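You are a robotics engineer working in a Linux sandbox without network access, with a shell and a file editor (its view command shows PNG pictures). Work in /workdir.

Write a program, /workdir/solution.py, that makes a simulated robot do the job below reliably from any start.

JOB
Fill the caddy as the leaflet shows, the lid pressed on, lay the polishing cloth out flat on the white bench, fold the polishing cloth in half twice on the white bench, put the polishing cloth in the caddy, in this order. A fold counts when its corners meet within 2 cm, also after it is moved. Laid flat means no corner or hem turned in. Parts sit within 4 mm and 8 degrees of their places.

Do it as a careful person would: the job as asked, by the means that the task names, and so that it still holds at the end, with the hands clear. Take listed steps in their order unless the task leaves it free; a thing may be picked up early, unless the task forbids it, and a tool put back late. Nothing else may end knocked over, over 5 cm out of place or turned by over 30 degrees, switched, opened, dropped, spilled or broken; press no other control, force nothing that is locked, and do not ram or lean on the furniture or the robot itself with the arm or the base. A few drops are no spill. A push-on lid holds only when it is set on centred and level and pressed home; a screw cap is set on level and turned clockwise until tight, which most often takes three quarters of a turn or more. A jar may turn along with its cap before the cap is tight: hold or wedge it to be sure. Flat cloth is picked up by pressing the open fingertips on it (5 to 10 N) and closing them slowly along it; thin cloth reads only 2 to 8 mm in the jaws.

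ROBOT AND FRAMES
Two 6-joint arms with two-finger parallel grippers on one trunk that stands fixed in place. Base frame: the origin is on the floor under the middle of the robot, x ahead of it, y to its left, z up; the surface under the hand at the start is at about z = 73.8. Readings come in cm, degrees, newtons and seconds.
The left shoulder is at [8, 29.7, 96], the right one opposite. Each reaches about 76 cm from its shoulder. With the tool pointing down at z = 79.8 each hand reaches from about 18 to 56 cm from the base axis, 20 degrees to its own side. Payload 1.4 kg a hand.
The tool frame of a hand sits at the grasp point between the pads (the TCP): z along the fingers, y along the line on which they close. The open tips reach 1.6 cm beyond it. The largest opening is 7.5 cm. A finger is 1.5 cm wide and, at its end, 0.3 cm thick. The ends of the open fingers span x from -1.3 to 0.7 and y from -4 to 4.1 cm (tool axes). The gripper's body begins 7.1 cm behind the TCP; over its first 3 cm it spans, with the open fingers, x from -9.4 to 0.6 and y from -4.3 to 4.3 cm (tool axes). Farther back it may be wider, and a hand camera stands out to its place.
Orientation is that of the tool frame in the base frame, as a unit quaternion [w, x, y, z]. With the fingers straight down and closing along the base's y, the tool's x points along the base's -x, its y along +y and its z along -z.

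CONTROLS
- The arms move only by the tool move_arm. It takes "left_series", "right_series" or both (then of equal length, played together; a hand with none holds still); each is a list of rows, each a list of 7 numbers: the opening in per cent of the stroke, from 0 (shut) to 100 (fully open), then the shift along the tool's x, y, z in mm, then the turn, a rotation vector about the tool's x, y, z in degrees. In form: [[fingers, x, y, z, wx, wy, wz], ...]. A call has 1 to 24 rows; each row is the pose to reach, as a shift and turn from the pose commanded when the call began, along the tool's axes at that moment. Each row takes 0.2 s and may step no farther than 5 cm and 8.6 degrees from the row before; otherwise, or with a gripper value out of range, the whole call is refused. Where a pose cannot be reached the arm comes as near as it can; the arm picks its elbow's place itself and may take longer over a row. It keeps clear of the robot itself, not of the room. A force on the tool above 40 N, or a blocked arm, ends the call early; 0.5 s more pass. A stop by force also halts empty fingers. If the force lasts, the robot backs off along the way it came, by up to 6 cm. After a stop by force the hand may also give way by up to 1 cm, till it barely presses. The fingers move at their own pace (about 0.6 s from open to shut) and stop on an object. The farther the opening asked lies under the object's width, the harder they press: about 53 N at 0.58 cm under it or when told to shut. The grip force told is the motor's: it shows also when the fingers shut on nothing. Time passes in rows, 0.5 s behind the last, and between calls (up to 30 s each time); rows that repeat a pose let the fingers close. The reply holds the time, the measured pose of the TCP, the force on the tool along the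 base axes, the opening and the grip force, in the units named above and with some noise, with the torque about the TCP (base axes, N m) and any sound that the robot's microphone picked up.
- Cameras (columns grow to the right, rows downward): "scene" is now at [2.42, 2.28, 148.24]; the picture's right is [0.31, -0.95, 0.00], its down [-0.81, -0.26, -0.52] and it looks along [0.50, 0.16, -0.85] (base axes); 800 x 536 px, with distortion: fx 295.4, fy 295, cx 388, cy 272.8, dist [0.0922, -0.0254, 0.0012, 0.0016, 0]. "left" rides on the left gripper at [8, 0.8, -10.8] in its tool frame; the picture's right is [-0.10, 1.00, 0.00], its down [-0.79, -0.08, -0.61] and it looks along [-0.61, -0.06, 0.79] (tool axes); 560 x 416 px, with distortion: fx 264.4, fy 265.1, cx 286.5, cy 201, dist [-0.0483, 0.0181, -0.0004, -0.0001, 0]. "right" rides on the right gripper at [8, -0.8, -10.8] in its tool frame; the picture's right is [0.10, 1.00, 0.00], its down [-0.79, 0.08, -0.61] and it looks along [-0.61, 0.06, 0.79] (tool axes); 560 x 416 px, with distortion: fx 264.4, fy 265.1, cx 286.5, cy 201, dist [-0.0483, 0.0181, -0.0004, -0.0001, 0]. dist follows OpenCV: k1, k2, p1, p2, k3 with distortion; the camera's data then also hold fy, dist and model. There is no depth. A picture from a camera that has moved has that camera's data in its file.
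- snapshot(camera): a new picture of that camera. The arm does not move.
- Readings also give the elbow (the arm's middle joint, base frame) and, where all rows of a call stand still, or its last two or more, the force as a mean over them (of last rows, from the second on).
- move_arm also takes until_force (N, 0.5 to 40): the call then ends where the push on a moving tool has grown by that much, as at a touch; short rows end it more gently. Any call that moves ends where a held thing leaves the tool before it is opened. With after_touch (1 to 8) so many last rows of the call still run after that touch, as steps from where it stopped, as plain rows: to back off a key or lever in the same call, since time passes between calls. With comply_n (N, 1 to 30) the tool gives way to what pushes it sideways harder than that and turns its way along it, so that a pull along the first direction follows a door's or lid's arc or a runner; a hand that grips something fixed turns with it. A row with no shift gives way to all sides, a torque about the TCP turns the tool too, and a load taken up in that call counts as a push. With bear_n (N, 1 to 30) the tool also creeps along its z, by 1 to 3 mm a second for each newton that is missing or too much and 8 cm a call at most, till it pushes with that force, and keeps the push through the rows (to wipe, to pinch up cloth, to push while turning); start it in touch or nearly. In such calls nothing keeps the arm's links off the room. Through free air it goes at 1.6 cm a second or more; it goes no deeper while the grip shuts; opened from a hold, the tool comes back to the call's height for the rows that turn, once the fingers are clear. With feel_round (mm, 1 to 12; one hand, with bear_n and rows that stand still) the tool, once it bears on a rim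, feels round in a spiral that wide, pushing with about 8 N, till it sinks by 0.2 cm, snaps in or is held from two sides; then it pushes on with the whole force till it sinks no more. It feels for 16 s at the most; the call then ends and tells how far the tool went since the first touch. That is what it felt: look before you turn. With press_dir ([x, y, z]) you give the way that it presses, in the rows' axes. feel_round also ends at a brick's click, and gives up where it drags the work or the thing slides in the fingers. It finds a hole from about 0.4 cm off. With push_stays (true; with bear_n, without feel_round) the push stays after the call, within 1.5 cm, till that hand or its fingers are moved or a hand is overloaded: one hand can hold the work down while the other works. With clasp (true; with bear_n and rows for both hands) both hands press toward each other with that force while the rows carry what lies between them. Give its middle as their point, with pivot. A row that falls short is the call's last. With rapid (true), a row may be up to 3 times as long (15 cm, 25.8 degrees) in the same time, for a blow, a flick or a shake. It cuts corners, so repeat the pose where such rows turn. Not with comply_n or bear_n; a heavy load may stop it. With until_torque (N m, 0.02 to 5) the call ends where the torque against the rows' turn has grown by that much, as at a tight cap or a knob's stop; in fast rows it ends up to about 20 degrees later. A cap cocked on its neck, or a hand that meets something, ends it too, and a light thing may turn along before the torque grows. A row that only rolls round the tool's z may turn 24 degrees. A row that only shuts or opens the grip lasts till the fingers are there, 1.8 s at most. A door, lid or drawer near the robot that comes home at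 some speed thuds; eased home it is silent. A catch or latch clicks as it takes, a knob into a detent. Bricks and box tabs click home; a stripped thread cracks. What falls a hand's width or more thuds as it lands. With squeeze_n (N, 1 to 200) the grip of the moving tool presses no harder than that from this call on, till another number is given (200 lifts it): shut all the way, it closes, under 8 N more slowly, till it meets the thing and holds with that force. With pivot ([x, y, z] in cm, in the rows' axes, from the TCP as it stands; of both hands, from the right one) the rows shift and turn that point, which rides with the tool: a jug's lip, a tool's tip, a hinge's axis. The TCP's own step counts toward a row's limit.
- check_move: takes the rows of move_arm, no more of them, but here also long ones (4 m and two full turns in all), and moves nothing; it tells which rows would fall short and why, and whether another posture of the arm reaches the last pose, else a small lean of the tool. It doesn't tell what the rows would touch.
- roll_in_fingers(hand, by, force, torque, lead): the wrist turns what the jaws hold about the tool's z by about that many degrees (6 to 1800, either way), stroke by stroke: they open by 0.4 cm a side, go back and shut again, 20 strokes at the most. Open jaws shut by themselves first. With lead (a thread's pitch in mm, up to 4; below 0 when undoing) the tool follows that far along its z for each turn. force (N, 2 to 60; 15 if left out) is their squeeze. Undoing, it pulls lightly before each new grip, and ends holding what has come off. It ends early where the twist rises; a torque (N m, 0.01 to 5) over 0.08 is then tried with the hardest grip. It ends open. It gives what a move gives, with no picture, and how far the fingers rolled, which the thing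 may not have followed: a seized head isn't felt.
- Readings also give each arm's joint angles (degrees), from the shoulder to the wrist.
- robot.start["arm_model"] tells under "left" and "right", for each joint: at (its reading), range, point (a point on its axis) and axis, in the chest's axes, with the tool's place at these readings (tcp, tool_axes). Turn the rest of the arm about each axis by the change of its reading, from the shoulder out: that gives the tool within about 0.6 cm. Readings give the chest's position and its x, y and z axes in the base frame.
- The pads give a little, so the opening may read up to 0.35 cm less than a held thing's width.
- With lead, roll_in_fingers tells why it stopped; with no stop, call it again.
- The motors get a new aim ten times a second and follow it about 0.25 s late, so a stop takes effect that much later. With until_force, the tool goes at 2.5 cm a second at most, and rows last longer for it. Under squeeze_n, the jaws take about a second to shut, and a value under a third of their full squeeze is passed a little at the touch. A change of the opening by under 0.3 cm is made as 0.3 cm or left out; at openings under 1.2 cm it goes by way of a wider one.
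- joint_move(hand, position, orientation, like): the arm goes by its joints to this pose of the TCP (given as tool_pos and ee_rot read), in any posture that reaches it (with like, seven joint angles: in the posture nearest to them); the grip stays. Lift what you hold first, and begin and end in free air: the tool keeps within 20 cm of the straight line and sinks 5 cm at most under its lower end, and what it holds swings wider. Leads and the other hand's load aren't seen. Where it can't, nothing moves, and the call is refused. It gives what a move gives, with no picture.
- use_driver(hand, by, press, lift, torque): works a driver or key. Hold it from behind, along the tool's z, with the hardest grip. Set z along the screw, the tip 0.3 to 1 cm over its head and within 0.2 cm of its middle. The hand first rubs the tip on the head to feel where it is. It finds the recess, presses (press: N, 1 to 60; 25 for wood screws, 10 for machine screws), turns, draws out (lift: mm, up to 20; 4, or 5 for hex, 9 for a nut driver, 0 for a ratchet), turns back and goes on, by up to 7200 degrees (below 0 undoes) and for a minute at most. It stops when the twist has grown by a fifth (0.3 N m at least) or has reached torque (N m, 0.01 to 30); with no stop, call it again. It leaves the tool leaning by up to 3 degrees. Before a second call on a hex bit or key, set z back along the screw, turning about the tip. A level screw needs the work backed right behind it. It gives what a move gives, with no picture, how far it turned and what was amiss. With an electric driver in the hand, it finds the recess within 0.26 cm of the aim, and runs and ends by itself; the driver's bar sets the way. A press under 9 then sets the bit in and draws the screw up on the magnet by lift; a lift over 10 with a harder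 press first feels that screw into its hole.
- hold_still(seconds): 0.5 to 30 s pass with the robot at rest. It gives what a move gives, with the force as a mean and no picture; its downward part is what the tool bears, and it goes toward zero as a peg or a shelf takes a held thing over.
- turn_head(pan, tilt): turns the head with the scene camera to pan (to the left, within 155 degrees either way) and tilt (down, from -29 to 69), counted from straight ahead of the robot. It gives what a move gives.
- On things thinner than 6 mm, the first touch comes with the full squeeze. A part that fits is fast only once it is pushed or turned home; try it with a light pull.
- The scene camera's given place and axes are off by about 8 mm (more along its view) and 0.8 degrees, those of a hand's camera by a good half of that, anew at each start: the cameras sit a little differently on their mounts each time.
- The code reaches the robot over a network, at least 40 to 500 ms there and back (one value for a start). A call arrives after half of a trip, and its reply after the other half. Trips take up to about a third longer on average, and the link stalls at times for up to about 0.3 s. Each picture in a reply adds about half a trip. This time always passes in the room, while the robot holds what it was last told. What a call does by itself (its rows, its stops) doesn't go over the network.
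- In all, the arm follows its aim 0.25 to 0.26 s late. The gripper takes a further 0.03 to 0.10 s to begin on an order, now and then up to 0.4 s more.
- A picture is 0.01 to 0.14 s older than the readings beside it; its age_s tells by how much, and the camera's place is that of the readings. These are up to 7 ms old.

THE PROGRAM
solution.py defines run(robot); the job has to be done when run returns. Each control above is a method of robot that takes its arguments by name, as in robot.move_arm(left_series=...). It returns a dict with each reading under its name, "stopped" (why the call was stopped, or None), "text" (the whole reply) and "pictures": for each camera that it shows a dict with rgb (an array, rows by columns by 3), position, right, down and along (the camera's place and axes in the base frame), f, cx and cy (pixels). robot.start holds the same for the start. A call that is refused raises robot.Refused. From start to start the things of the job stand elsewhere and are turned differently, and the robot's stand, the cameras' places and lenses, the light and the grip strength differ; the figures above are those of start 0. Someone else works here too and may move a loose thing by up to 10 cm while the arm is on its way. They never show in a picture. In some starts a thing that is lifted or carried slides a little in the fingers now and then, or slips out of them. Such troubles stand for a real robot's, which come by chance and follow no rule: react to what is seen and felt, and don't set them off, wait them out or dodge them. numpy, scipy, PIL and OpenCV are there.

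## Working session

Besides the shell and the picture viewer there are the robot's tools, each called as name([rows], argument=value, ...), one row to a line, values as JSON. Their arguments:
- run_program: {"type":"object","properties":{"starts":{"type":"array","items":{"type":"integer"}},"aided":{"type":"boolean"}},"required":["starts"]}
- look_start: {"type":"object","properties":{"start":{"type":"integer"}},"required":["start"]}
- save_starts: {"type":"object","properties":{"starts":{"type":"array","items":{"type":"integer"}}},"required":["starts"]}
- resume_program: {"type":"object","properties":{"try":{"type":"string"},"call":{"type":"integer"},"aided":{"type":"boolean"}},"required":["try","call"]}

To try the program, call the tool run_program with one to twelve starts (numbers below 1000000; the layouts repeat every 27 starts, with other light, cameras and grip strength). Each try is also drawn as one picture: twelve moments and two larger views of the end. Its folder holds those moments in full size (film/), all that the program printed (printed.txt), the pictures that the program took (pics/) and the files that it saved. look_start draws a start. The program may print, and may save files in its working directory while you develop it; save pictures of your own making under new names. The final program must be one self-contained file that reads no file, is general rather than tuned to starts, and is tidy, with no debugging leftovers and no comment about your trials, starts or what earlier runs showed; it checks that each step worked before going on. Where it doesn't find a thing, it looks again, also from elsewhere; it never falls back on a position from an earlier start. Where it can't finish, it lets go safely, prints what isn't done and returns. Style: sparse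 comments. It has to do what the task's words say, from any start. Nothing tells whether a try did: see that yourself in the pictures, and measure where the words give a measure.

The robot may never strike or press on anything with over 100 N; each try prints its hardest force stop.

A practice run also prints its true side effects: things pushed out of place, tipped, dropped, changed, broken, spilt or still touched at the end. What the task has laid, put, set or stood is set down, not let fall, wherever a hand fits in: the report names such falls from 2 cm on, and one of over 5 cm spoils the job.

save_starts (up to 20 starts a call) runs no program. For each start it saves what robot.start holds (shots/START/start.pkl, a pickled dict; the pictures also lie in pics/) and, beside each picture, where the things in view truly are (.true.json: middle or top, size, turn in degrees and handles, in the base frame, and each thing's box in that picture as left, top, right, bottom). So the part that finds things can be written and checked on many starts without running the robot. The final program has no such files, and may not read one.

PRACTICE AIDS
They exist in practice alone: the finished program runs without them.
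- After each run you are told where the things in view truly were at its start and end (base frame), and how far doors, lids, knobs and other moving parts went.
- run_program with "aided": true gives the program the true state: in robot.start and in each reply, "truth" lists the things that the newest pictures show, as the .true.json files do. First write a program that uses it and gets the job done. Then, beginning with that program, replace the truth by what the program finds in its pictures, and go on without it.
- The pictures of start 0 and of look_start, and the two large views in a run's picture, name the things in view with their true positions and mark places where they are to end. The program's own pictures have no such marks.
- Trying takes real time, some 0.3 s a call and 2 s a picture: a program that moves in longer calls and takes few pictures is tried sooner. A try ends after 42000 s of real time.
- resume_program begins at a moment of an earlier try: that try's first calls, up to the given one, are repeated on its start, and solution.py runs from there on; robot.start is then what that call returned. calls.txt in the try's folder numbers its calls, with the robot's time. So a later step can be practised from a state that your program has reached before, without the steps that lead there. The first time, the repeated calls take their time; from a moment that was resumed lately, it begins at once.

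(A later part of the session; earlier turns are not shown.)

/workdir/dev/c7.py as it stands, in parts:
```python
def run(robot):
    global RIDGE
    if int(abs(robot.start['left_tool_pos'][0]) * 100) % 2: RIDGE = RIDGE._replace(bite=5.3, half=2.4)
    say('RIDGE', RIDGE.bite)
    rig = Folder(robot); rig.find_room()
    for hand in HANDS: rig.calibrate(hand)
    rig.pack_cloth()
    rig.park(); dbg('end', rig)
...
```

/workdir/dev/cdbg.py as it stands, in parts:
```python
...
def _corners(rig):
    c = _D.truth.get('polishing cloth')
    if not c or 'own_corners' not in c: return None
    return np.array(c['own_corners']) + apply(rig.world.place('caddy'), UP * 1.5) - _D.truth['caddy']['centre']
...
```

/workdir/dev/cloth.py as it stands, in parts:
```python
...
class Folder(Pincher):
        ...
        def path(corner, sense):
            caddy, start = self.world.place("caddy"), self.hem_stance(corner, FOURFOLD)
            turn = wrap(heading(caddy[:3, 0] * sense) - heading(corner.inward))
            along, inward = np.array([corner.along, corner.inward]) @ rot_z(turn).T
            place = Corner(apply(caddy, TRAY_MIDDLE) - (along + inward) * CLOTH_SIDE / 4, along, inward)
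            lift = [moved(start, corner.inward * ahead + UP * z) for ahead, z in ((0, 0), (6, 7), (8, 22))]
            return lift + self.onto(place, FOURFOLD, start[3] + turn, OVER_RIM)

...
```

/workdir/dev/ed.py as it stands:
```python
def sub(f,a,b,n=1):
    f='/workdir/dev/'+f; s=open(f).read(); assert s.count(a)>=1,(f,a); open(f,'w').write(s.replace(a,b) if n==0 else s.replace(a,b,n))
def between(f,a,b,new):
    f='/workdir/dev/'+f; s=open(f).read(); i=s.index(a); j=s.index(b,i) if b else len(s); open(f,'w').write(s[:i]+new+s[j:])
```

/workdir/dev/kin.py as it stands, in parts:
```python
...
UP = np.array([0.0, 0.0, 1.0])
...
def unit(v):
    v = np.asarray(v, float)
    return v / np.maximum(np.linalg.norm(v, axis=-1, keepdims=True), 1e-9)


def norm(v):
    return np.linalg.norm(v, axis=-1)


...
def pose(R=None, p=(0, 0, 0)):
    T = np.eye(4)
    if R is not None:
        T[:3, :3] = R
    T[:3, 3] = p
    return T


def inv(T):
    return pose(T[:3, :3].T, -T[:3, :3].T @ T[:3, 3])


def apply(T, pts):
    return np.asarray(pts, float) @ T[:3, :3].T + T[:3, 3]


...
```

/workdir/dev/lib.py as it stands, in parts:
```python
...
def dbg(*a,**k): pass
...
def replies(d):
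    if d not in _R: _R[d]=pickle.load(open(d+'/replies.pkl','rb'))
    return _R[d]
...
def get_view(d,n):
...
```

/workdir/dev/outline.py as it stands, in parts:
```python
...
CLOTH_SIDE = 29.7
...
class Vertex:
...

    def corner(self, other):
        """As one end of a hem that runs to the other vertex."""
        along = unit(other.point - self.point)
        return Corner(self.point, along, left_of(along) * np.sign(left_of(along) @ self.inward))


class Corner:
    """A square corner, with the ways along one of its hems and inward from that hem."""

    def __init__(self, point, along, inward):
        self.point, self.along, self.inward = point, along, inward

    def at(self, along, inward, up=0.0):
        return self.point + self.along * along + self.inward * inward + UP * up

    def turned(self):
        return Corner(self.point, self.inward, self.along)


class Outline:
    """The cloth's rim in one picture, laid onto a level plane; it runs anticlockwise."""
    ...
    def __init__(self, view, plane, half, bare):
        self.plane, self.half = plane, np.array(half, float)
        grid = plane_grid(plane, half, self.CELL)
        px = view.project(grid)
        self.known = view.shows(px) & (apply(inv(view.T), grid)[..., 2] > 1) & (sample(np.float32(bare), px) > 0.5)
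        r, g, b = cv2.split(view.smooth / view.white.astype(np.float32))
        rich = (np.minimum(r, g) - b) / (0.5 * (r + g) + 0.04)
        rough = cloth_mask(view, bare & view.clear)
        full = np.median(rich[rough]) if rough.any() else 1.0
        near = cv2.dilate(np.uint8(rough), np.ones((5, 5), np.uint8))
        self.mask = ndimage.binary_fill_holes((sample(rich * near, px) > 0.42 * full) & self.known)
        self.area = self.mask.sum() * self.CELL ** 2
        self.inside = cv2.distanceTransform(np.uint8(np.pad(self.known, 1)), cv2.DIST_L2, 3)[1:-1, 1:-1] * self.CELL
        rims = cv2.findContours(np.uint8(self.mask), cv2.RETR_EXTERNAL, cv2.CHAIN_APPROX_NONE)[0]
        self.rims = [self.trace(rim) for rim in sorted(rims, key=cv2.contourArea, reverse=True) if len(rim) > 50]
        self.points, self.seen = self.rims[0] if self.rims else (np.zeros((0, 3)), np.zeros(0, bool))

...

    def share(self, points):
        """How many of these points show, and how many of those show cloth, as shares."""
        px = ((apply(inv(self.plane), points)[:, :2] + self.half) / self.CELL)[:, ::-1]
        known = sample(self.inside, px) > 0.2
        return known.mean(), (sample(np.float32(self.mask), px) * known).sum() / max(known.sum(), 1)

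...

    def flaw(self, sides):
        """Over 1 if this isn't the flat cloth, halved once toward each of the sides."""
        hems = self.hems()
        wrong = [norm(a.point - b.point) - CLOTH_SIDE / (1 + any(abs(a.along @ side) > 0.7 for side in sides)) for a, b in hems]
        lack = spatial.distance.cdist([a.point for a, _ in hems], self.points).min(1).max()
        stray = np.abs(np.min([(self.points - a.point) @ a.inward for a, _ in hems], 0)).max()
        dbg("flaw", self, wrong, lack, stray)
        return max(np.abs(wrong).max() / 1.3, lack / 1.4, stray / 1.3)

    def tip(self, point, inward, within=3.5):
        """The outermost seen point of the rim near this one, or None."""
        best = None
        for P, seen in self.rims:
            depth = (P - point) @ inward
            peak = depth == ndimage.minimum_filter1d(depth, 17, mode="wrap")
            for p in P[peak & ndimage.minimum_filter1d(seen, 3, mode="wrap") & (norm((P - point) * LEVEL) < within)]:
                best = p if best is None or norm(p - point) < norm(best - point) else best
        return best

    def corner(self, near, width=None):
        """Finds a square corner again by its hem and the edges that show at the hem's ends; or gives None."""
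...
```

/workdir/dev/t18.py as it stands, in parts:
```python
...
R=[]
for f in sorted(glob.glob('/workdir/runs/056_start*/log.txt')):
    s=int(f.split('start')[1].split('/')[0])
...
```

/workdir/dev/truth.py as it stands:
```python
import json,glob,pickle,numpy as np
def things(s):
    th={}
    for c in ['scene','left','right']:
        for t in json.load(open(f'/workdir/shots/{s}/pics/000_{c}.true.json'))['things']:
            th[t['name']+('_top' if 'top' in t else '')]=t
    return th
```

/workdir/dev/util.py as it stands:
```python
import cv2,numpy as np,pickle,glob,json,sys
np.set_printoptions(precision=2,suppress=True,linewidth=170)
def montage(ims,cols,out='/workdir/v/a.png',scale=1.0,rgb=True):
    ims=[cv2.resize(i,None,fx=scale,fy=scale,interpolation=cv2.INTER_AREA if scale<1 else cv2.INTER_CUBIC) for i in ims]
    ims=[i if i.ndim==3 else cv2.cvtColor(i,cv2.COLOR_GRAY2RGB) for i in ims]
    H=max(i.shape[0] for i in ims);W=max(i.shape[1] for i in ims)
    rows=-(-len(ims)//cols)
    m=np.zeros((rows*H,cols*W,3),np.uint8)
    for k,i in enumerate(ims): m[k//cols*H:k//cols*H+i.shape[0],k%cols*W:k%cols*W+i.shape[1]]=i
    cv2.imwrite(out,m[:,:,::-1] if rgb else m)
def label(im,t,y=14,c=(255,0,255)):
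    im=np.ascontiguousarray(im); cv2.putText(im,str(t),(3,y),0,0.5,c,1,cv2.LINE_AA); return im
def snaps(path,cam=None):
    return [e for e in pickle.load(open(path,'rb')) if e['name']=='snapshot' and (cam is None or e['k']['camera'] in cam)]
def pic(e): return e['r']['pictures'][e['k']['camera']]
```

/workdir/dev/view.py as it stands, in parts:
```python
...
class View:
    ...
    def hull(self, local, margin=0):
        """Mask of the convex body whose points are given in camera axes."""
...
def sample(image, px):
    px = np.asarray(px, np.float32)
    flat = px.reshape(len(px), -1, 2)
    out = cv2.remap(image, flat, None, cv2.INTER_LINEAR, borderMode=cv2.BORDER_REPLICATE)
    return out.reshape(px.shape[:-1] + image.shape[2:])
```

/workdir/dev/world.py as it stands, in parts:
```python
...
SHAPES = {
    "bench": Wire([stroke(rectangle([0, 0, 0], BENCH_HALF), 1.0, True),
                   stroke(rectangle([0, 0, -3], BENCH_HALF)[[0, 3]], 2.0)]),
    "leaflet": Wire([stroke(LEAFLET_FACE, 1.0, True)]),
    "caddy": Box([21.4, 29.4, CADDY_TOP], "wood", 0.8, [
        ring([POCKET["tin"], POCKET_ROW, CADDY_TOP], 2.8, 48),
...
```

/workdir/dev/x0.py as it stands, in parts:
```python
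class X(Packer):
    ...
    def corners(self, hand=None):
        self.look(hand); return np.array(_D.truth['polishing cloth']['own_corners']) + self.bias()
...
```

View /workdir/v/a.png

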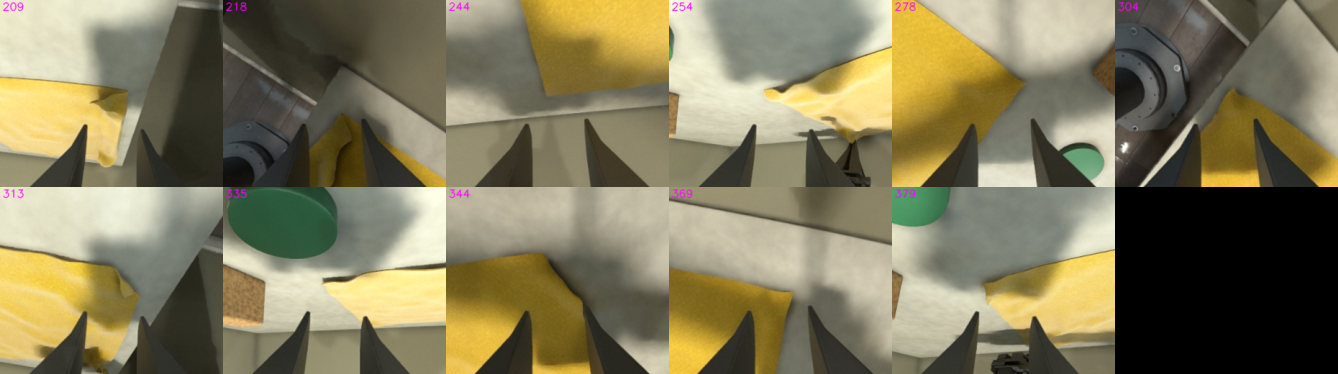

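```bash
cd /workdir/dev && cat > t21.py <<'E'
from lib import *
import re
for a in sys.argv[1:]:
  for d in sorted(glob.glob(f'/workdir/runs/{a}')):
    try: R=replies(d)
    except Exception: continue
    out=[]
    for l in open(d+'/log.txt'):
        w=l.split()
        if len(w)>3 and w[2]=='pinch':
            n=int(w[0]); h=w[3]
            # nearest true corner at the last look before
            for k in range(n,0,-1):
                t=R[k][2].get('truth')
                t=[x for x in ((t['things'] if isinstance(t,dict) else t) if t else []) if 'own_corners' in x]
                if t: break
            P=np.array(t[0]['own_corners']); D=norm((P-R[n][2][h+'_tool_pos'])[:,:2])
            out.append('%s%s:%s'%(np.argmin(D) if D.min()<7 else '-', '(%.0f)'%D.min() if D.min()<7 else '',w[5][1:]))
        if len(w)>3 and w[2]=='CLOTH' and w[3]=='0':
            n=int(w[0]);t=R[n][2].get('truth');t=[x for x in ((t['things'] if isinstance(t,dict) else t) if t else []) if 'own_corners' in x]
            P=np.array(t[0]['own_corners']); ar=float(w[5])
            out.append('| a%.0f'%(100*ar)+(' D%.1f/%.1f z%s'%(norm((P[0]-P[2])[:2]),norm((P[1]-P[3])[:2]),','.join('%.0f'%(10*z) for z in P[:,2]-P[:,2].min())) if ar>.88 else '')+' |')
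    print(os.path.basename(d)[:3],os.path.basename(d)[9:],' '.join(out))
E
python t21.py '056_*' '066_start8' '066_start0' '066_start4' '066_start3' '066_start10'
```

```text
056 28 | a20 | | a20 | 3(6):.32 1(4):.34 | a38 | 0(2):.26 2(1):.26 | a43 | 3(1):.26 2(2):.22 | a97 D41.4/36.9 z0,12,3,5 | 1(0):.27 2(2):.26 | a54 | | a54 | -:.24 -:.26 | a52 | 0(2):.20 3(1):.27 | a99 D41.5/38.3 z0,10,0,14 | 1(0):.27 2(2):.26 | a53 | 1(1):.20 3(0):.19 | a55 | 1(0):.27 2(2):.27 | a47 | 0(1):.27 2(4):.00 2(2):.26 | a44 | 1(1):.65 1(1):.32 2(2):.24 | a43 | 1(2):.31 2(4):.27 | a49 | 1(1):.29 2(3):.24
056 30 | a20 | 1(1):.26 | a19 | 2(5):.45 | a41 | 3(3):.19 -:.18 | a65 | 2(1):.19 3(2):.26 | a99 D41.5/39.3 z0,0,0,11 | 1(3):.26 0(4):.26 | a55 | 2(2):.35 3(0):.19 | a55 | 1(2):.29 3(1):.32 | a56 | 2(3):.29 3(2):.29 | a56 | 2(2):.38 1(2):.19 3(2):.19 | a56 | 2(2):.29 3(3):.12 3(1):.26 | a54 | 1(2):.22 3(1):.00 0(1):.19 | a56 | 2(3):.26 3(2):.26
056 31 | a29 | 3(2):.26 1(2):.18 | a53 | 2(2):.22 3(2):.26 | a97 D40.5/40.3 z0,0,2,23 | 1(2):.26 2(3):.22 | a58 | 0(2):.26 3(4):.26 | a57 | 0(2):.19 2(3):.29 | a53 | 1(3):.26 3(1):.10 3(1):.46 3(1):.54 | a50 | -:.21 -:.27 | a57 | -:.29 -:.19 | a57 | -:.42 -:.00 -:.22 | a58 | -:.25 -:.45 | a58 | -:.35 1(6):.26 | a61 | -:.29 -:.26 | a62 | -:.26 1(6):.30 | a62 | -:.22 1(4):.35 | a61 | -:.26 1(5):.29 | a67 | 0(2):.29 3(1):.37 | a97 D40.6/35.2 z17,0,0,11 | 1(4):.26 2(4):.26 | a96 D40.9/35.4 z14,0,1,18 | 0(3):.19 3(6):.18 | a99 D41.0/35.8 z13,0,1,13 | 1(3):.26 2(4):.26 | a97 D40.7/34.9 z12,0,1,15 | 1(3):.27 2(4):.26 | a96 D40.6/34.9 z12,0,1,14 | 1(3):.27 2(4):.22 | a96 D40.4/35.1 z13,0,3,16 | 1(4):.26 2(4):.24 | a96 D40.3/35.1 z12,0,2,16 | 2(3):.27 1(2):.29 | a98 D40.7/35.5 z6,16,16,0 | 1(3):.30 2(3):.29 | a95 D40.9/35.2 z6,10,9,0 | 1(2):.29 2(3):.30 | a93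 D40.5/35.4 z6,13,7,0 | 0(0):.29 3(5):.17 | a97 D41.2/35.0 z12,2,0,1 | 1(3):.21 2(4):.26 | a96 D40.7/34.8 z12,0,3,3 | 1(3):.26 2(4):.26 | a96 D41.0/34.8 z12,0,2,4 | 1(3):.26 2(4):.26 | a96 D41.1/34.6 z11,0,1,5 | 1(3):.22 2(4):.26 | a96 D40.8/34.8 z11,0,3,5 | 1(3):.26 2(4):.26 | a95 D40.6/34.8 z12,0,5,7 | 1(3):.27 2(4):.22 | a96 D40.7/34.7 z12,0,5,7 | 1(3):.26 2(4):.26 | a96 D40.9/34.8 z11,0,2,6 | 1(3):.26 2(4):.24 | a96 D40.8/34.8 z11,0,2,6 | 1(3):.26 2(4):.26 | a96 D41.0/34.7 z12,0,3,7 | 1(3):.26 2(4):.26 | a96 D40.9/34.8 z12,0,3,8 | 1(3):.26 2(4):.26 | a96 D40.8/34.9 z12,0,4,7 | 1(3):.26 2(4):.26 | a96 D41.0/34.7 z12,0,3,8 | 1(3):.26 2(4):.26 | a96 D41.0/34.8 z11,0,2,7 | 1(3):.26 2(4):.22 | a96 D41.0/34.7 z11,0,2,7 | 1(4):.26 2(4):.26 | a96 D41.0/34.7 z12,0,3,9 | 1(4):.26 2(4):.26 | a95 D40.9/34.7 z10,0,2,8 | 1(3):.26 2(4):.26 | a96 D41.0/34.8 z10,0,2,8 | 1(3):.26 2(4):.26 | a96 D41.0/34.6 z10,0,2,8 | 1(3):.26 2(4):.26 | a97 D41.0/34.6 z10,0,3,7 | 1(3):.26 2(4):.26 | a96 D41.1/34.5 z9,0,1,6 | 1(3):.26 2(4):.26 | a96 D41.1/34.5 z10,0,2,8 | 1(3):.26 2(4):.26 | a96 D41.0/34.6 z10,0,2,8 | 1(3):.26 2(4):.26 | a96 D41.2/34.7 z10,0,2,8 | 1(3):.26 2(4):.26 | a96 D40.9/34.5 z10,0,2,8 | 1(4):.26 2(3):.26 | a96 D41.0/34.5 z10,0,2,8 | 1(3):.26 2(4):.26 | a95 D40.8/34.3 z11,0,5,9 | 1(3):.26 2(4):.26 | a96 D40.9/34.5 z10,0,2,8 | 1(3):.26 2(4):.26 | a96 D40.9/34.6 z11,0,4,8 | 1(3):.26 2(4):.26 | a96 D41.2/34.6 z10,0,2,7 | 1(3):.26 2(4):.26 | a96 D40.8/34.7 z11,0,3,8 | 1(4):.26 2(4):.26 | a96 D41.0/34.6 z11,0,3,9 | 1(3):.26 2(4):.26 | a96 D40.8/34.8 z11,0,4,8 | 1(3):.26 2(4):.26 | a96 D41.0/34.7 z11,0,3,9 | 1(4):.26 2(4):.22 | a96 D41.1/34.8 z11,0,2,10 |
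056 33 | a26 | 3(7):.34 1(0):.32 | a69 | 0(1):.25 3(2):.25 | a84 | 2(2):.17 1(2):.27 | a99 D40.9/39.4 z2,17,0,3 | 0(2):.32 3(2):.27 | a60 | 1(2):.87 1(2):.84 1(2):.25 3(2):.25 | a55 | 0(2):.25 3(2):.42 3(1):.44 3(1):.42 | a52 | -:.17 1(7):.29 | a57 | 0(1):.30 3(2):.25 | a100 D41.2/38.9 z8,0,0,19 | 1(2):.27 2(2):.27 | a55 | 0(3):.21 3(2):.32 | a56 | 1(2):.25 1(2):.04 1(1):.29 3(1):.27 | a57 | 0(2):.27 3(2):.27 | a56 | 1(2):.30 3(2):.17 | a55 | 0(3):.21 3(3):.25
056 35 | a24 | | a24 | 3(6):.31 2(5):.27 | a42 | 0(7):.32 1(4):.26 | a66 | 2(2):.27 3(0):.27 | a98 D41.3/39.5 z0,12,6,11 | 0(2):.26 1(1):.29 | a51 | 0(2):.20 1(2):.22 | a39 | 0(6):.24 2(2):.37 2(2):.32 | a41 | 0(4):.27 2(1):.27 | a42 | 0(5):.29 2(1):.34 | a41 | 0(4):.26 2(2):.39 2(2):.37 2(3):.36 | a39 | -:.49 -:.37 | a39 | 3(7):.61 -:.37 | a37 | 1(7):.61 -:.32 | a37 | -:.58 -:.26 | a36 | 0(2):.24 1(7):.54 | a33 | 0(3):.29 | a31 | 0(5):.00 0(1):.20 -:.59 | a33 | 2(3):.36 | a35 | 1(2):.58 2(2):.22 | a29 | -:.34 0(2):.32 | a34 | -:.29 0(1):.24 | a36 | -:.34 0(2):.22 | a31 | 3(2):.20 -:.37 | a48 | 3(0):.27 | a50 | 3(0):.27 | a51 | 2(1):.27 0(2):.27 | a45 | 3(1):.27 2(1):.31 | a92 D42.0/36.0 z0,0,7,8 | 1(1):.27 0(3):.19 | a95 D41.7/36.9 z0,0,9,7 | 1(2):.27 0(2):.20 | a95 D41.8/37.3 z0,0,9,7 | 1(1):.27 0(3):.20 | a95 D41.7/36.8 z0,0,9,6 | 1(1):.29 0(2):.20 | a95 D41.7/36.7 z0,0,9,7 | 1(0):.29 0(1):.27 | a53 | 1(1):.27 3(1):.27 | a54 | 1(1):.27 3(1):.22
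056 37 | a23 | 3(3):.22 | a39 | -:.35 3(3):.27 | a67 | 0(1):.27 1(2):.19 | a98 D40.5/41.5 z7,6,0,0 | 3(3):.27 2(2):.24 | a55 | 0(3):.19 1(2):.27 | a55 | 0(3):.24 1(2):.24 | a55 | 3(2):.27 1(1):.22 | a58 | 0(3):.27 2(3):.22 | a60 | 0(2):.19 1(1):.27 | a55 | 3(2):.24 1(0):.27 | a55 | 3(3):.27 1(1):.22
056 38 | a22 | 1(1):.18 3(2):.33 | a57 | 3(4):.00 3(3):.30 0(0):.18 | a98 D40.7/39.1 z11,0,4,17 | 1(0):.18 2(3):.22 | a55 | 0(0):.22 3(1):.22 | a56 | 1(1):.26 2(2):.22 | a58 | 0(2):.22 3(1):.30 | a51 | 0(1):.30 3(2):.00 3(1):.33 | a48 | 0(1):.41 0(1):.11 1(1):.11 | a49 | -:.22 -:.26 | a54 | 3(2):.22 0(1):.26 | a99 D40.8/39.3 z14,8,0,16 | 1(1):.22 2(2):.26 | a60 | 0(2):.26 3(2):.22 | a55 | 1(1):.18 3(2):.22
056 42 | a22 | | a22 | 3(2):.24 | a36 | 1(1):.00 1(1):.24 3(1):.27 | a48 | 0(2):.00 2(2):.24 3(0):.14 | a96 D40.3/36.6 z0,30,10,17 | 0(2):.20 1(3):.27 | a99 D41.4/41.4 z0,0,0,0 | 3(3):.27 2(2):.20 | a55 | 0(3):.20 1(2):.24 | a55 | 3(3):.24 2(2):.20 | a55 | 3(2):.24 1(2):.20 | a55 | 3(3):.27 2(2):.20 | a55 | 3(2):.27 | a54 | -:.27 -:.27 | a60 | 0(2):.20 1(1):.20 | a98 D41.8/40.7 z1,0,0,0 | 3(1):.24 2(1):.27 | a55 | 3(3):.27 1(2):.27 | a61 | 3(3):.31 2(2):.24
066 8 | a26 | 3(2):.27 1(1):.23 | a47 | 0(1):.25 3(0):.27 | a91 D40.3/37.5 z13,16,0,0 | 0(3):.21 3(2):.25 | a44 | 0(3):.21 3(3):.34 | a59 | 0(2):.34 1(2):.27 | a81 | 0(2):.27 1(1):.27 | a84 | 2(2):.23 3(2):.21 | a96 D41.3/33.9 z0,1,10,17 | 0(1):.21 | a95 D40.6/33.4 z4,0,8,15 | 2(1):.29 3(1):.23 | a94 D41.0/34.5 z3,0,5,21 | 0(2):.21 1(3):.20 | a97 D41.4/33.9 z4,14,3,0 | 2(2):.27 3(0):.32
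066 0 | a27 | 3(2):.29 | a51 | | a51 | 3(3):.25 | a49 | 1(2):.19 | a49 | 3(3):.29 | a48 | | a48 | 3(5):.25 | a48 | | a48 | 3(5):.19 | a48 | | a48 | 3(5):.15 -:.00 -:.00 -:.00 | a47 | | a47 |
066 4 | a29 | 3(2):.26 1(2):.24 | a53 | 0(3):.09 1(1):.29 | a40 | 0(4):.00 0(3):.26 | a44 | 2(2):.24 1(1):.37 | a50 | 0(2):.29 | a44 | 1(0):.33 2(3):.33 | a85 | 0(4):.00 0(1):.20 3(5):.24 | a83 | 1(0):.29 2(3):.26 | a88 | 0(2):.24 3(6):.00 3(6):.00 3(4):.22 | a94 D41.5/31.2 z0,14,1,6 | 2(5):.20 1(2):.22
066 3 | a23 | | a23 | 2(6):.43 | a31 | 3(4):.65 0(5):.19 | a34 | 2(3):.29 | a30 | 0(4):.22 | a30 | 2(2):.36 | a37 | 2(3):.29 3(1):.29 | a58 | 0(2):.24 -:.24 | a62 | 3(2):.19 0(2):.31 | a86 | 2(2):.19 1(0):.25 | a91 D39.1/30.3 z18,1,2,0 | 3(3):.26 0(5):.24 | a90 D40.0/39.4 z16,0,3,2 | 2(2):.26
066 10 | a25 | 3(2):.23 | a47 | 1(1):.20 0(5):.38 | a73 | 2(2):.28 3(2):.00 3(1):.28 | a72 | 1(2):.28 0(2):.12 | a69 | 2(2):.28 3(2):.28 | a87 | 1(4):.25 0(3):.25 | a87 | 1(4):.25 0(4):.25 | a88 | 2(1):.20 -:.20 | a83 | 1(4):.25 0(3):.25 | a86 | 1(4):.23
```

```bash
cd /workdir/dev && cat mkstate.py c6.py; ls ../runs/066_start8/*.pkl ../runs/056_start31/*.pkl | xargs -n1 basename | tr '\n' ' '; ./lg 66 8 0 990 'zzz' | grep CLOTH | cut -c1-120; nproc
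```

```text
import sys,pickle,base64,zlib,glob,numpy as np
# mkstate run:start:stage ...  -> dev/state.py
S=[]
for a in sys.argv[1:]:
    n,s,st=a.split(':');d=glob.glob(f'/workdir/runs/{int(n):03d}_start{s}*')[0]
    S.append(pickle.load(open(f'{d}/state_{st}.pkl','rb')))
open('/workdir/dev/state.py','w').write('''

import pickle, base64, zlib
_STATES = %r
def restore(cls, robot):
    rig = cls.__new__(cls); Arms.__init__(rig, robot); q = dict(rig.q)
    s = min(pickle.loads(zlib.decompress(base64.b64decode(_STATES))), key=lambda s: sum(norm(s['q'][h] - q[h]) for h in HANDS))
    w = World.__new__(World); w.__dict__.update(s.pop('world')); rig.__dict__.update(s); rig.world = w; rig.q = w.q = q
    rig.__dict__.setdefault('stance', {}); rig.__dict__.setdefault('released', [])
    if sum(norm(s['q'][h] - q[h]) for h in HANDS) > 0.3:
        for h in HANDS: rig.synced[h] = False; rig.grip[h] = rig.gap(h); rig.sync(h)
    return rig
''' % base64.b64encode(zlib.compress(pickle.dumps(S))))

def run(robot):
    rig = restore(Folder, robot); rig.sides = []; rig.stale = 0
    rig.pack_cloth()
    rig.park(); rig.look(); say('END', _meet(_corners(rig)))
MAXN = 10; DOWN = 1
replies.pkl state_brush.pkl state_cork.pkl state_flask.pkl state_lid.pkl state_s231.pkl state_s313.pkl state_tin.pkl replies.pkl state_s18.pkl 18 35s CLOTH 0 area 0.26 flaw 12.17 open 0.24 
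58 132s CLOTH 0 area 0.47 flaw 17.41 open 0.43 
94 212s CLOTH 0 area 0.91 flaw 2.32 [-3. -0.4 -1.1 -1.4] 1.30 0.90 open 0.92 [1.4 1.7 0.1 0.1] 
142 308s CLOTH 0 area 0.44 flaw 14.25 open 0.41 
173 388s CLOTH 0 area 0.59 flaw 12.19 open 0.60 
207 465s CLOTH 0 area 0.81 flaw 3.90 open 0.83 
242 550s CLOTH 0 area 0.84 flaw 4.06 open 0.86 
276 630s CLOTH 0 area 0.96 flaw 1.94 [-0.4 -0.3 -0.6 -0.7] 2.70 1.90 open 0.97 [0.3 0.4 1.3 2. ] 
302 681s CLOTH 0 area 0.95 flaw 1.87 [-0.4 -0.5 -0.9 -0.6] 2.60 1.80 open 0.96 [0.9 0.5 1.3 2. ] 
333 758s CLOTH 0 area 0.94 flaw 2.03 [-0.9 -0. -1. -1. ] 2.80 2.00 open 0.96 [0.7 0.4 0.9 2.5] 
366 836s CLOTH 0 area 0.97 flaw 1.92 [-0.4 -0.6 -0.6 -0.3] 2.70 1.90 open 0.97 [0.5 1.5 0.4 0.1] 
2
```

```bash
cd /workdir/dev && python - <<'E'
from ed import *
sub('outline.py','''        self.point, self.along, self.inward = point, along, inward

    def at(''','''        self.point, self.along, self.inward = point, along, inward
        self.diagonal = unit(along + inward)

    def at(''')
between('outline.py','    def corner(self, other):','\nclass Corner','')
sub('outline.py','''        self.area = self.mask.sum()''','''        shade = np.log(sample(r + g, px) + 0.05)
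        self.relief = ndimage.gaussian_gradient_magnitude(shade, 1.5) / self.CELL
        self.area = self.mask.sum()''')
between('outline.py','    def flaw(self, sides):','    def tip(self','''    def lack(self, corner):
        """How far the cloth stays behind a square corner, along its diagonal."""
        return min(((P - corner.point) @ corner.diagonal).min() for P, _ in self.rims)

    def stray(self, a, b):
        """How far the rim strays from the side between two corners, apart from its ends."""
        run, off = np.array([a.along, a.inward]) @ (self.points - a.point).T
        return np.abs(off[(run > 5.5) & (run < norm(a.point - b.point) - 5.5) & (off < 7)]).max(initial=0)

    def ruffle(self, a, b):
        """How much a ridge or edge shows along the inside of a side, as where the hem is turned in."""
        band = np.array([[a.at(run, off) for off in np.arange(1.2, 6, 0.2)] for run in np.linspace(3, norm(a.point - b.point) - 3, 30)])
        return np.median(sample(self.relief, self.cells(band)).max(1))

    def flaw(self, sides):
        """Over 1 if this isn't the cloth halved once toward each of the sides, or spread out but for its corners."""
        hems = self.hems()
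        wrong = [norm(a.point - b.point) - CLOTH_SIDE / (1 + any(abs(a.along @ side) > 0.7 for side in sides)) for a, b in hems]
        lack, stray = max(self.lack(a) for a, _ in hems), max(self.stray(a, b) for a, b in hems)
        dbg("flaw", self, wrong, lack, stray)
        return max(np.abs(wrong).max() / 1.3, lack / (1.5 if sides else 3.6), stray / 1.3)

''')
sub('outline.py','''    def share(self, points):''','''    def cells(self, points):
        return ((apply(inv(self.plane), points)[..., :2] + self.half) / self.CELL)[..., ::-1]

    def share(self, points):''')
sub('outline.py','''        px = ((apply(inv(self.plane), points)[:, :2] + self.half) / self.CELL)[:, ::-1]
''','''        px = self.cells(points)
''')
E
sed -n 1,32p outline.py | tail -22; cat > t22.py <<'E'
from lib import *
def outlines(pat):
  for d in sorted(glob.glob(f'/workdir/runs/{pat}')):
    for l in open(d+'/log.txt'):
        w=l.split()
        if len(w)>3 and w[2]=='CLOTH': yield d,int(w[0]),int(w[3]),float(w[5])
def outline_of(d,n):
    v=get_view(d,n);i=v.info
    bare=~v.hull(apply(inv(v.T)@i['things']['caddy'],SHAPES['caddy'].corners),2)
    o=Outline(v,i['bench']@pose(p=[-12,0,.1]),(27,49),bare)
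    P=np.array(v.truth['polishing cloth']['own_corners'])+apply(i['things']['caddy'],UP*1.5)-v.truth['caddy']['centre'] if 'caddy' in v.truth else np.array(v.truth['polishing cloth']['own_corners'])
    return o,P,v
if __name__=='__main__':
  for pat in sys.argv[1:]:
    c=0
    for d,n,f,ar in outlines(pat):
        if ar<.72 or f or ('start31' in d and n>900): continue
        o,P,v=outline_of(d,n);out=[]
        for a,b in o.hems():
            ins=[(P[np.argmin(norm(P-e.point))]-e.point)@a.inward for e in (a,b)]
            out.append('%4.1f %4.1f L%.0f s%.1f r%.2f'%(*sorted(ins),norm(a.point-b.point),o.stray(a,b),o.ruffle(a,b)))
        print(d[-7:],n,ar,' | '.join(out))
E
python t22.py '056_*' '066_*' | cut -c1-140
```

```text
class Vertex:
    """A tip of the outline; square tells how much it looks like a free corner of the cloth."""

    def __init__(self, index, point, inward, square):
        self.index, self.point, self.inward, self.square = index, point, inward, square


class Corner:
    """A square corner, with the ways along one of its hems and inward from that hem."""

    def __init__(self, point, along, inward):
        self.point, self.along, self.inward = point, along, inward
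        self.diagonal = unit(along + inward)

    def at(self, along, inward, up=0.0):
        return self.point + self.along * along + self.inward * inward + UP * up

    def turned(self):
        return Corner(self.point, self.inward, self.along)

start28 424 0.97 -0.3  1.1 L29 s0.1 r0.02 |  0.6  1.8 L29 s0.3 r0.02 |  0.0  1.4 L29 s0.1 r0.02 |  0.5  1.0 L29 s0.1 r0.02
start28 558 0.99  0.1  1.1 L29 s0.1 r0.02 |  0.6  1.0 L29 s0.1 r0.02 |  0.2  1.4 L30 s0.1 r0.02 |  0.0  0.7 L30 s0.3 r0.02
start30 290 0.99  0.0  1.2 L30 s0.1 r0.02 | -0.2  1.6 L29 s0.2 r0.03 |  0.0  0.3 L29 s0.1 r0.03 |  0.1  0.3 L29 s0.2 r0.03
start31 313 0.97 -0.0  0.1 L29 s0.1 r0.03 |  0.5  2.1 L29 s0.4 r0.03 | -0.2  0.3 L29 s0.2 r0.04 | -0.2 -0.1 L29 s0.1 r0.04
start33 278 0.84  0.0  0.8 L26 s0.2 r0.03 |  0.3  2.7 L28 s1.0 r0.10 |  0.6  1.8 L25 s0.2 r0.04 | -0.0  1.7 L29 s0.1 r0.03
start33 311 0.99 -0.0  0.3 L29 s0.1 r0.02 |  0.2  3.2 L30 s0.3 r0.03 |  0.4  0.5 L30 s0.2 r0.03 | -0.3  0.0 L29 s0.1 r0.04
start33 583 1.0 -0.2  0.7 L29 s0.1 r0.02 |  1.4  2.2 L29 s0.3 r0.06 |  0.2  0.5 L30 s0.2 r0.04 |  0.2  0.3 L30 s0.3 r0.04
start35 265 0.98  0.1  0.5 L29 s0.1 r0.04 |  0.6  0.8 L29 s0.3 r0.04 |  0.3  1.1 L30 s0.1 r0.04 | -0.3  0.3 L29 s0.2 r0.04
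start35 1208 0.92  0.0  1.2 L29 s0.1 r0.04 |  0.7  1.0 L28 s0.3 r0.04 | -1.0  1.2 L28 s0.2 r0.04 | -0.1  0.5 L29 s0.2 r0.05
start35 1239 0.95  0.1  1.3 L30 s0.1 r0.03 |  0.5  1.3 L29 s0.3 r0.04 | -0.2  1.8 L28 s0.1 r0.05 | -0.3  0.1 L29 s0.4 r0.04
start35 1271 0.95  0.1  1.3 L30 s0.1 r0.03 |  0.4  1.3 L29 s0.2 r0.04 | -0.3  1.4 L28 s0.1 r0.05 | -0.3  0.1 L29 s0.3 r0.04
start35 1303 0.95  0.1  1.3 L30 s0.1 r0.03 |  0.5  1.4 L29 s0.3 r0.04 | -0.4  1.5 L28 s0.1 r0.05 |  0.1  0.2 L29 s0.3 r0.04
start35 1335 0.95  0.1  1.3 L30 s0.1 r0.04 |  0.5  1.4 L29 s0.3 r0.04 | -0.3  1.4 L28 s0.2 r0.05 |  0.1  0.8 L29 s0.2 r0.04
start37 245 0.98  0.0  0.5 L29 s0.2 r0.03 |  0.3  0.7 L29 s0.2 r0.03 |  0.1  0.6 L30 s0.1 r0.02 | -0.4 -0.4 L29 s0.2 r0.03
start38 259 0.98 -0.5  1.2 L29 s0.1 r0.02 |  1.3  1.8 L29 s0.3 r0.02 | -0.2  1.0 L30 s0.2 r0.03 | -0.4  0.1 L29 s0.2 r0.03
start38 692 0.99 -0.4  0.7 L30 s0.1 r0.02 |  1.7  1.7 L29 s0.2 r0.02 |  0.3  1.5 L29 s0.1 r0.03 | -0.8 -0.2 L29 s0.3 r0.04
start42 302 0.96 -0.1  2.4 L29 s0.2 r0.04 |  0.4  1.6 L29 s0.2 r0.03 |  0.2  0.5 L30 s0.1 r0.03 |  0.2  3.0 L29 s0.1 r0.03
start42 336 0.99 -0.1  0.2 L29 s0.1 r0.03 |  0.0  0.2 L29 s0.3 r0.02 |  0.3  0.4 L30 s0.1 r0.03 | -0.1  0.1 L30 s0.1 r0.04
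start42 736 0.98  0.1  0.3 L29 s0.1 r0.03 | -0.4 -0.1 L30 s0.2 r0.03 |  0.1  0.5 L29 s0.1 r0.03 | -0.1  0.3 L29 s0.2 r0.04
_start1 109 0.89  0.1  0.5 L26 s0.3 r0.08 |  0.9  1.3 L30 s0.2 r0.15 |  0.6  0.6 L29 s0.1 r0.04 | -0.9 -0.9 L28 s5.3 r0.12
_start1 147 0.88  0.1  0.3 L25 s6.9 r0.09 |  1.0  1.2 L30 s0.2 r0.10 |  0.6  0.7 L29 s0.2 r0.04 | -1.2 -1.0 L28 s6.9 r0.09
_start1 255 0.78 -0.2  0.9 L23 s0.6 r0.10 |  0.4  4.1 L30 s0.5 r0.05 |  0.2  0.9 L26 s0.1 r0.04 | -2.2 -1.5 L26 s3.6 r0.23
_start1 292 0.8  0.7  1.1 L19 s0.1 r0.07 |  0.7  3.9 L30 s0.4 r0.04 |  0.2  0.7 L27 s0.2 r0.04 | -6.5 -0.8 L28 s4.0 r0.20
start10 72 0.73  3.5  6.9 L26 s3.8 r0.17 |  0.8  6.8 L27 s0.8 r0.38 | -1.0  0.2 L26 s1.4 r0.07 |  1.7  7.6 L26 s1.0 r0.05
start10 117 0.72 -1.7  1.4 L29 s0.6 r0.09 |  0.5  9.2 L24 s0.3 r0.06 | -0.9  0.1 L25 s1.5 r0.10 |  2.5  4.1 L24 s0.5 r0.06
start10 183 0.87  0.2  1.1 L28 s0.2 r0.04 | -0.5  2.4 L28 s0.7 r0.18 | -0.7  0.2 L26 s0.9 r0.07 |  0.8  1.3 L29 s0.2 r0.04
start10 215 0.87  0.6  0.6 L27 s0.2 r0.03 | -1.1  1.0 L27 s1.8 r0.10 | -0.0  0.6 L27 s0.2 r0.07 | -0.8  1.0 L29 s0.3 r0.08
start10 246 0.88  0.5  0.6 L27 s0.2 r0.03 | -0.7  1.3 L27 s2.0 r0.12 | -0.2  0.5 L28 s0.3 r0.08 | -0.6  1.2 L29 s0.4 r0.07
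start10 282 0.83 -1.5  0.6 L29 s1.3 r0.16 | -1.4  5.4 L23 s1.1 r0.10 | -0.3  0.0 L27 s1.0 r0.07 |  0.8  1.1 L30 s0.1 r0.04
start10 314 0.86  0.4  0.6 L27 s0.2 r0.03 | -1.8  0.8 L27 s1.9 r0.11 |  0.0  0.5 L27 s0.2 r0.05 | -0.7  0.5 L29 s0.2 r0.07
start18 87 0.75  0.0  0.4 L27 s0.2 r0.04 |  0.5  2.6 L24 s0.1 r0.04 | -1.1  5.2 L23 s0.4 r0.06 | -0.5  4.0 L28 s0.4 r0.08
start18 98 0.75  0.0  0.4 L27 s0.2 r0.04 |  0.5  2.6 L24 s0.1 r0.04 | -1.2  5.1 L23 s0.3 r0.07 | -0.5  3.9 L28 s0.4 r0.08
start18 135 0.79 -1.6 -0.3 L28 s0.3 r0.18 |  1.1  1.1 L27 s0.3 r0.03 | -0.2  3.6 L24 s0.1 r0.04 |  0.6  4.7 L27 s1.1 r0.15
start18 168 0.88  0.0  0.7 L29 s0.4 r0.04 |  0.4  1.4 L28 s0.5 r0.04 | -0.2  5.2 L28 s1.2 r0.04 |  2.9  8.2 L28 s2.3 r0.37
start18 284 0.73  0.2  2.1 L29 s0.2 r0.04 |  1.2  2.2 L22 s0.2 r0.05 |  3.5  5.8 L29 s5.9 r0.18 | -1.0 11.8 L25 s5.7 r0.08
start18 341 0.96 -0.3  0.0 L30 s0.6 r0.06 |  0.9  2.1 L28 s0.4 r0.03 |  0.1  0.8 L28 s0.2 r0.04 | -0.6  0.2 L30 s0.9 r0.04
start18 367 0.79  0.2  0.7 L30 s0.3 r0.07 |  1.1  2.1 L26 s0.4 r0.05 |  0.1  0.9 L27 s0.2 r0.04 | -1.8 -0.5 L23 s0.4 r0.11
_start2 204 0.93 -0.1  0.5 L27 s0.6 r0.07 |  0.5  3.4 L28 s0.4 r0.05 | -0.0  3.3 L29 s0.1 r0.03 |  0.1  0.2 L29 s0.3 r0.03
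_start2 235 0.88 -0.5 -0.3 L26 s0.3 r0.04 |  0.6  1.9 L28 s0.3 r0.03 |  0.2  1.4 L28 s0.1 r0.03 | -0.6 -0.4 L29 s0.3 r0.07
_start2 270 0.88 -0.4 -0.1 L26 s0.8 r0.07 |  0.8  2.1 L29 s0.3 r0.03 |  0.4  1.1 L28 s0.1 r0.03 | -1.4  0.0 L29 s0.5 r0.06
start23 202 0.78  4.3  6.6 L28 s0.9 r0.11 | -0.7  3.3 L23 s0.3 r0.05 | -1.9 -1.3 L29 s0.2 r0.04 | -0.4  0.3 L26 s0.4 r0.05
start23 281 0.74 -1.8  1.1 L26 s0.4 r0.10 | -0.5  0.7 L21 s0.4 r0.11 | -2.1  2.2 L28 s0.3 r0.05 |  0.3  0.8 L28 s0.4 r0.05
start23 313 0.85  0.7  2.8 L26 s0.3 r0.06 | -0.4  0.9 L28 s0.5 r0.04 | -2.0 -0.2 L29 s0.5 r0.05 |  0.5  1.3 L27 s0.5 r0.05
start26 185 0.87  2.2  3.3 L31 s5.9 r0.10 |  0.7  6.8 L20 s0.2 r0.03 | -1.5 -0.2 L29 s0.2 r0.03 |  0.6  1.0 L31 s0.2 r0.03
start26 245 0.79  2.5  5.4 L31 s2.4 r0.09 |  0.3  7.2 L24 s0.2 r0.04 | -1.2  3.7 L27 s1.1 r0.04 | -0.3  2.8 L29 s3.9 r0.10
start26 280 0.75 -1.5  1.0 L28 s0.5 r0.14 | -0.1  4.4 L25 s4.6 r0.07 |  0.7  3.5 L29 s0.5 r0.04 | -1.1  5.7 L21 s0.2 r0.02
start26 315 0.98  2.6  3.0 L29 s6.1 r0.05 |  0.3  1.0 L29 s0.3 r0.04 | -0.7  1.0 L28 s0.2 r0.03 | -0.1  1.8 L30 s0.3 r0.03
start26 353 0.9  4.6  6.5 L28 s1.3 r0.29 |  1.6  3.6 L25 s0.5 r0.05 | -1.3 -0.7 L30 s1.0 r0.03 |  0.5  0.9 L30 s0.4 r0.04
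_start3 257 0.86  1.6  4.1 L30 s0.3 r0.06 | -0.8  2.6 L28 s0.5 r0.03 | -0.4  0.3 L29 s0.1 r0.03 |  0.4  1.4 L24 s0.2 r0.04
_start3 295 0.91  1.4  7.8 L29 s1.6 r0.06 | -0.3  5.7 L27 s0.2 r0.03 | -0.1  0.0 L30 s0.1 r0.03 |  0.2  1.7 L29 s0.2 r0.03
_start3 327 0.9 -0.6  0.1 L27 s0.7 r0.04 |  0.0  0.2 L29 s0.2 r0.03 | -0.1  0.2 L29 s0.1 r0.03 |  0.1  0.2 L28 s0.5 r0.11
_start4 233 0.85 -0.9  0.6 L30 s1.1 r0.09 |  2.1  2.6 L30 s0.8 r0.36 | -0.2  3.3 L23 s0.1 r0.05 |  0.3  2.8 L29 s0.4 r0.05
_start4 282 0.83 -0.4  4.3 L22 s0.3 r0.07 |  1.6  5.1 L31 s0.5 r0.24 |  0.3  0.9 L29 s0.3 r0.05 |  0.7  0.9 L29 s0.4 r0.06
_start4 317 0.88 -0.1  0.1 L28 s0.4 r0.05 |  1.0  2.8 L30 s0.4 r0.35 |  0.9  2.1 L25 s0.2 r0.05 | -0.0  1.7 L29 s0.2 r0.04
_start4 370 0.94 -0.2  3.8 L29 s1.1 r0.05 |  0.5  2.6 L30 s0.1 r0.04 |  0.3  1.5 L29 s0.3 r0.05 | -0.7  6.4 L29 s2.6 r0.06
_start5 148 0.72  0.5  1.9 L26 s0.1 r0.06 |  0.5  5.5 L26 s2.6 r0.19 | -0.6  2.1 L22 s1.1 r0.10 |  1.4  2.9 L29 s0.3 r0.04
_start5 181 0.82  0.0  1.9 L27 s0.3 r0.05 | -1.1 -1.0 L27 s1.5 r0.61 | -1.0 -0.4 L26 s0.4 r0.07 |  0.4  0.4 L28 s0.1 r0.05
_start5 213 0.84  0.3  1.3 L28 s0.2 r0.05 | -0.7  0.9 L26 s2.1 r0.12 |  0.1  0.1 L27 s0.5 r0.06 | -0.4  0.5 L28 s0.3 r0.10
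_start5 244 0.82  0.1  4.4 L28 s0.2 r0.04 | -0.6  4.5 L26 s2.4 r0.11 |  0.1  0.1 L27 s0.5 r0.07 | -0.7  0.1 L27 s0.2 r0.12
_start5 290 0.79 -0.0  2.6 L23 s0.5 r0.06 |  1.1  2.5 L28 s1.0 r0.19 | -0.8 -0.3 L27 s0.5 r0.06 | -0.7  0.3 L27 s0.2 r0.06
_start8 94 0.91  0.0  0.7 L27 s0.2 r0.03 | -0.2  1.5 L29 s0.2 r0.03 | -0.2  0.4 L29 s0.3 r0.04 |  0.2  0.4 L28 s0.3 r0.07
_start8 207 0.81  0.4  2.2 L25 s0.1 r0.05 | -0.6  1.3 L29 s0.3 r0.03 | -0.2  3.1 L25 s0.1 r0.03 |  2.0  3.9 L29 s0.3 r0.08
_start8 242 0.84  0.2  1.1 L26 s0.2 r0.04 | -0.7 -0.1 L29 s0.2 r0.03 | -0.1  2.4 L24 s0.2 r0.03 |  1.1  1.9 L29 s0.4 r0.08
_start8 276 0.96 -0.3  2.0 L29 s0.1 r0.03 | -0.3  3.1 L29 s0.3 r0.03 | -0.3  3.2 L29 s0.2 r0.04 |  0.8  2.2 L29 s0.1 r0.04
_start8 302 0.95  0.2  2.0 L29 s0.3 r0.03 |  0.2  3.1 L29 s0.5 r0.03 | -0.2  3.2 L29 s0.2 r0.04 |  0.8  2.3 L29 s0.1 r0.04
_start8 333 0.94  0.0  2.0 L29 s0.1 r0.03 | -0.0  3.1 L30 s0.2 r0.03 | -0.1  3.2 L29 s0.1 r0.04 | -0.1  1.0 L29 s0.1 r0.08
_start8 366 0.97  0.6  1.8 L29 s0.1 r0.03 | -1.0  1.5 L29 s0.2 r0.03 |  0.0  2.4 L29 s0.1 r0.04 |  0.6  4.5 L29 s0.1 r0.04
```

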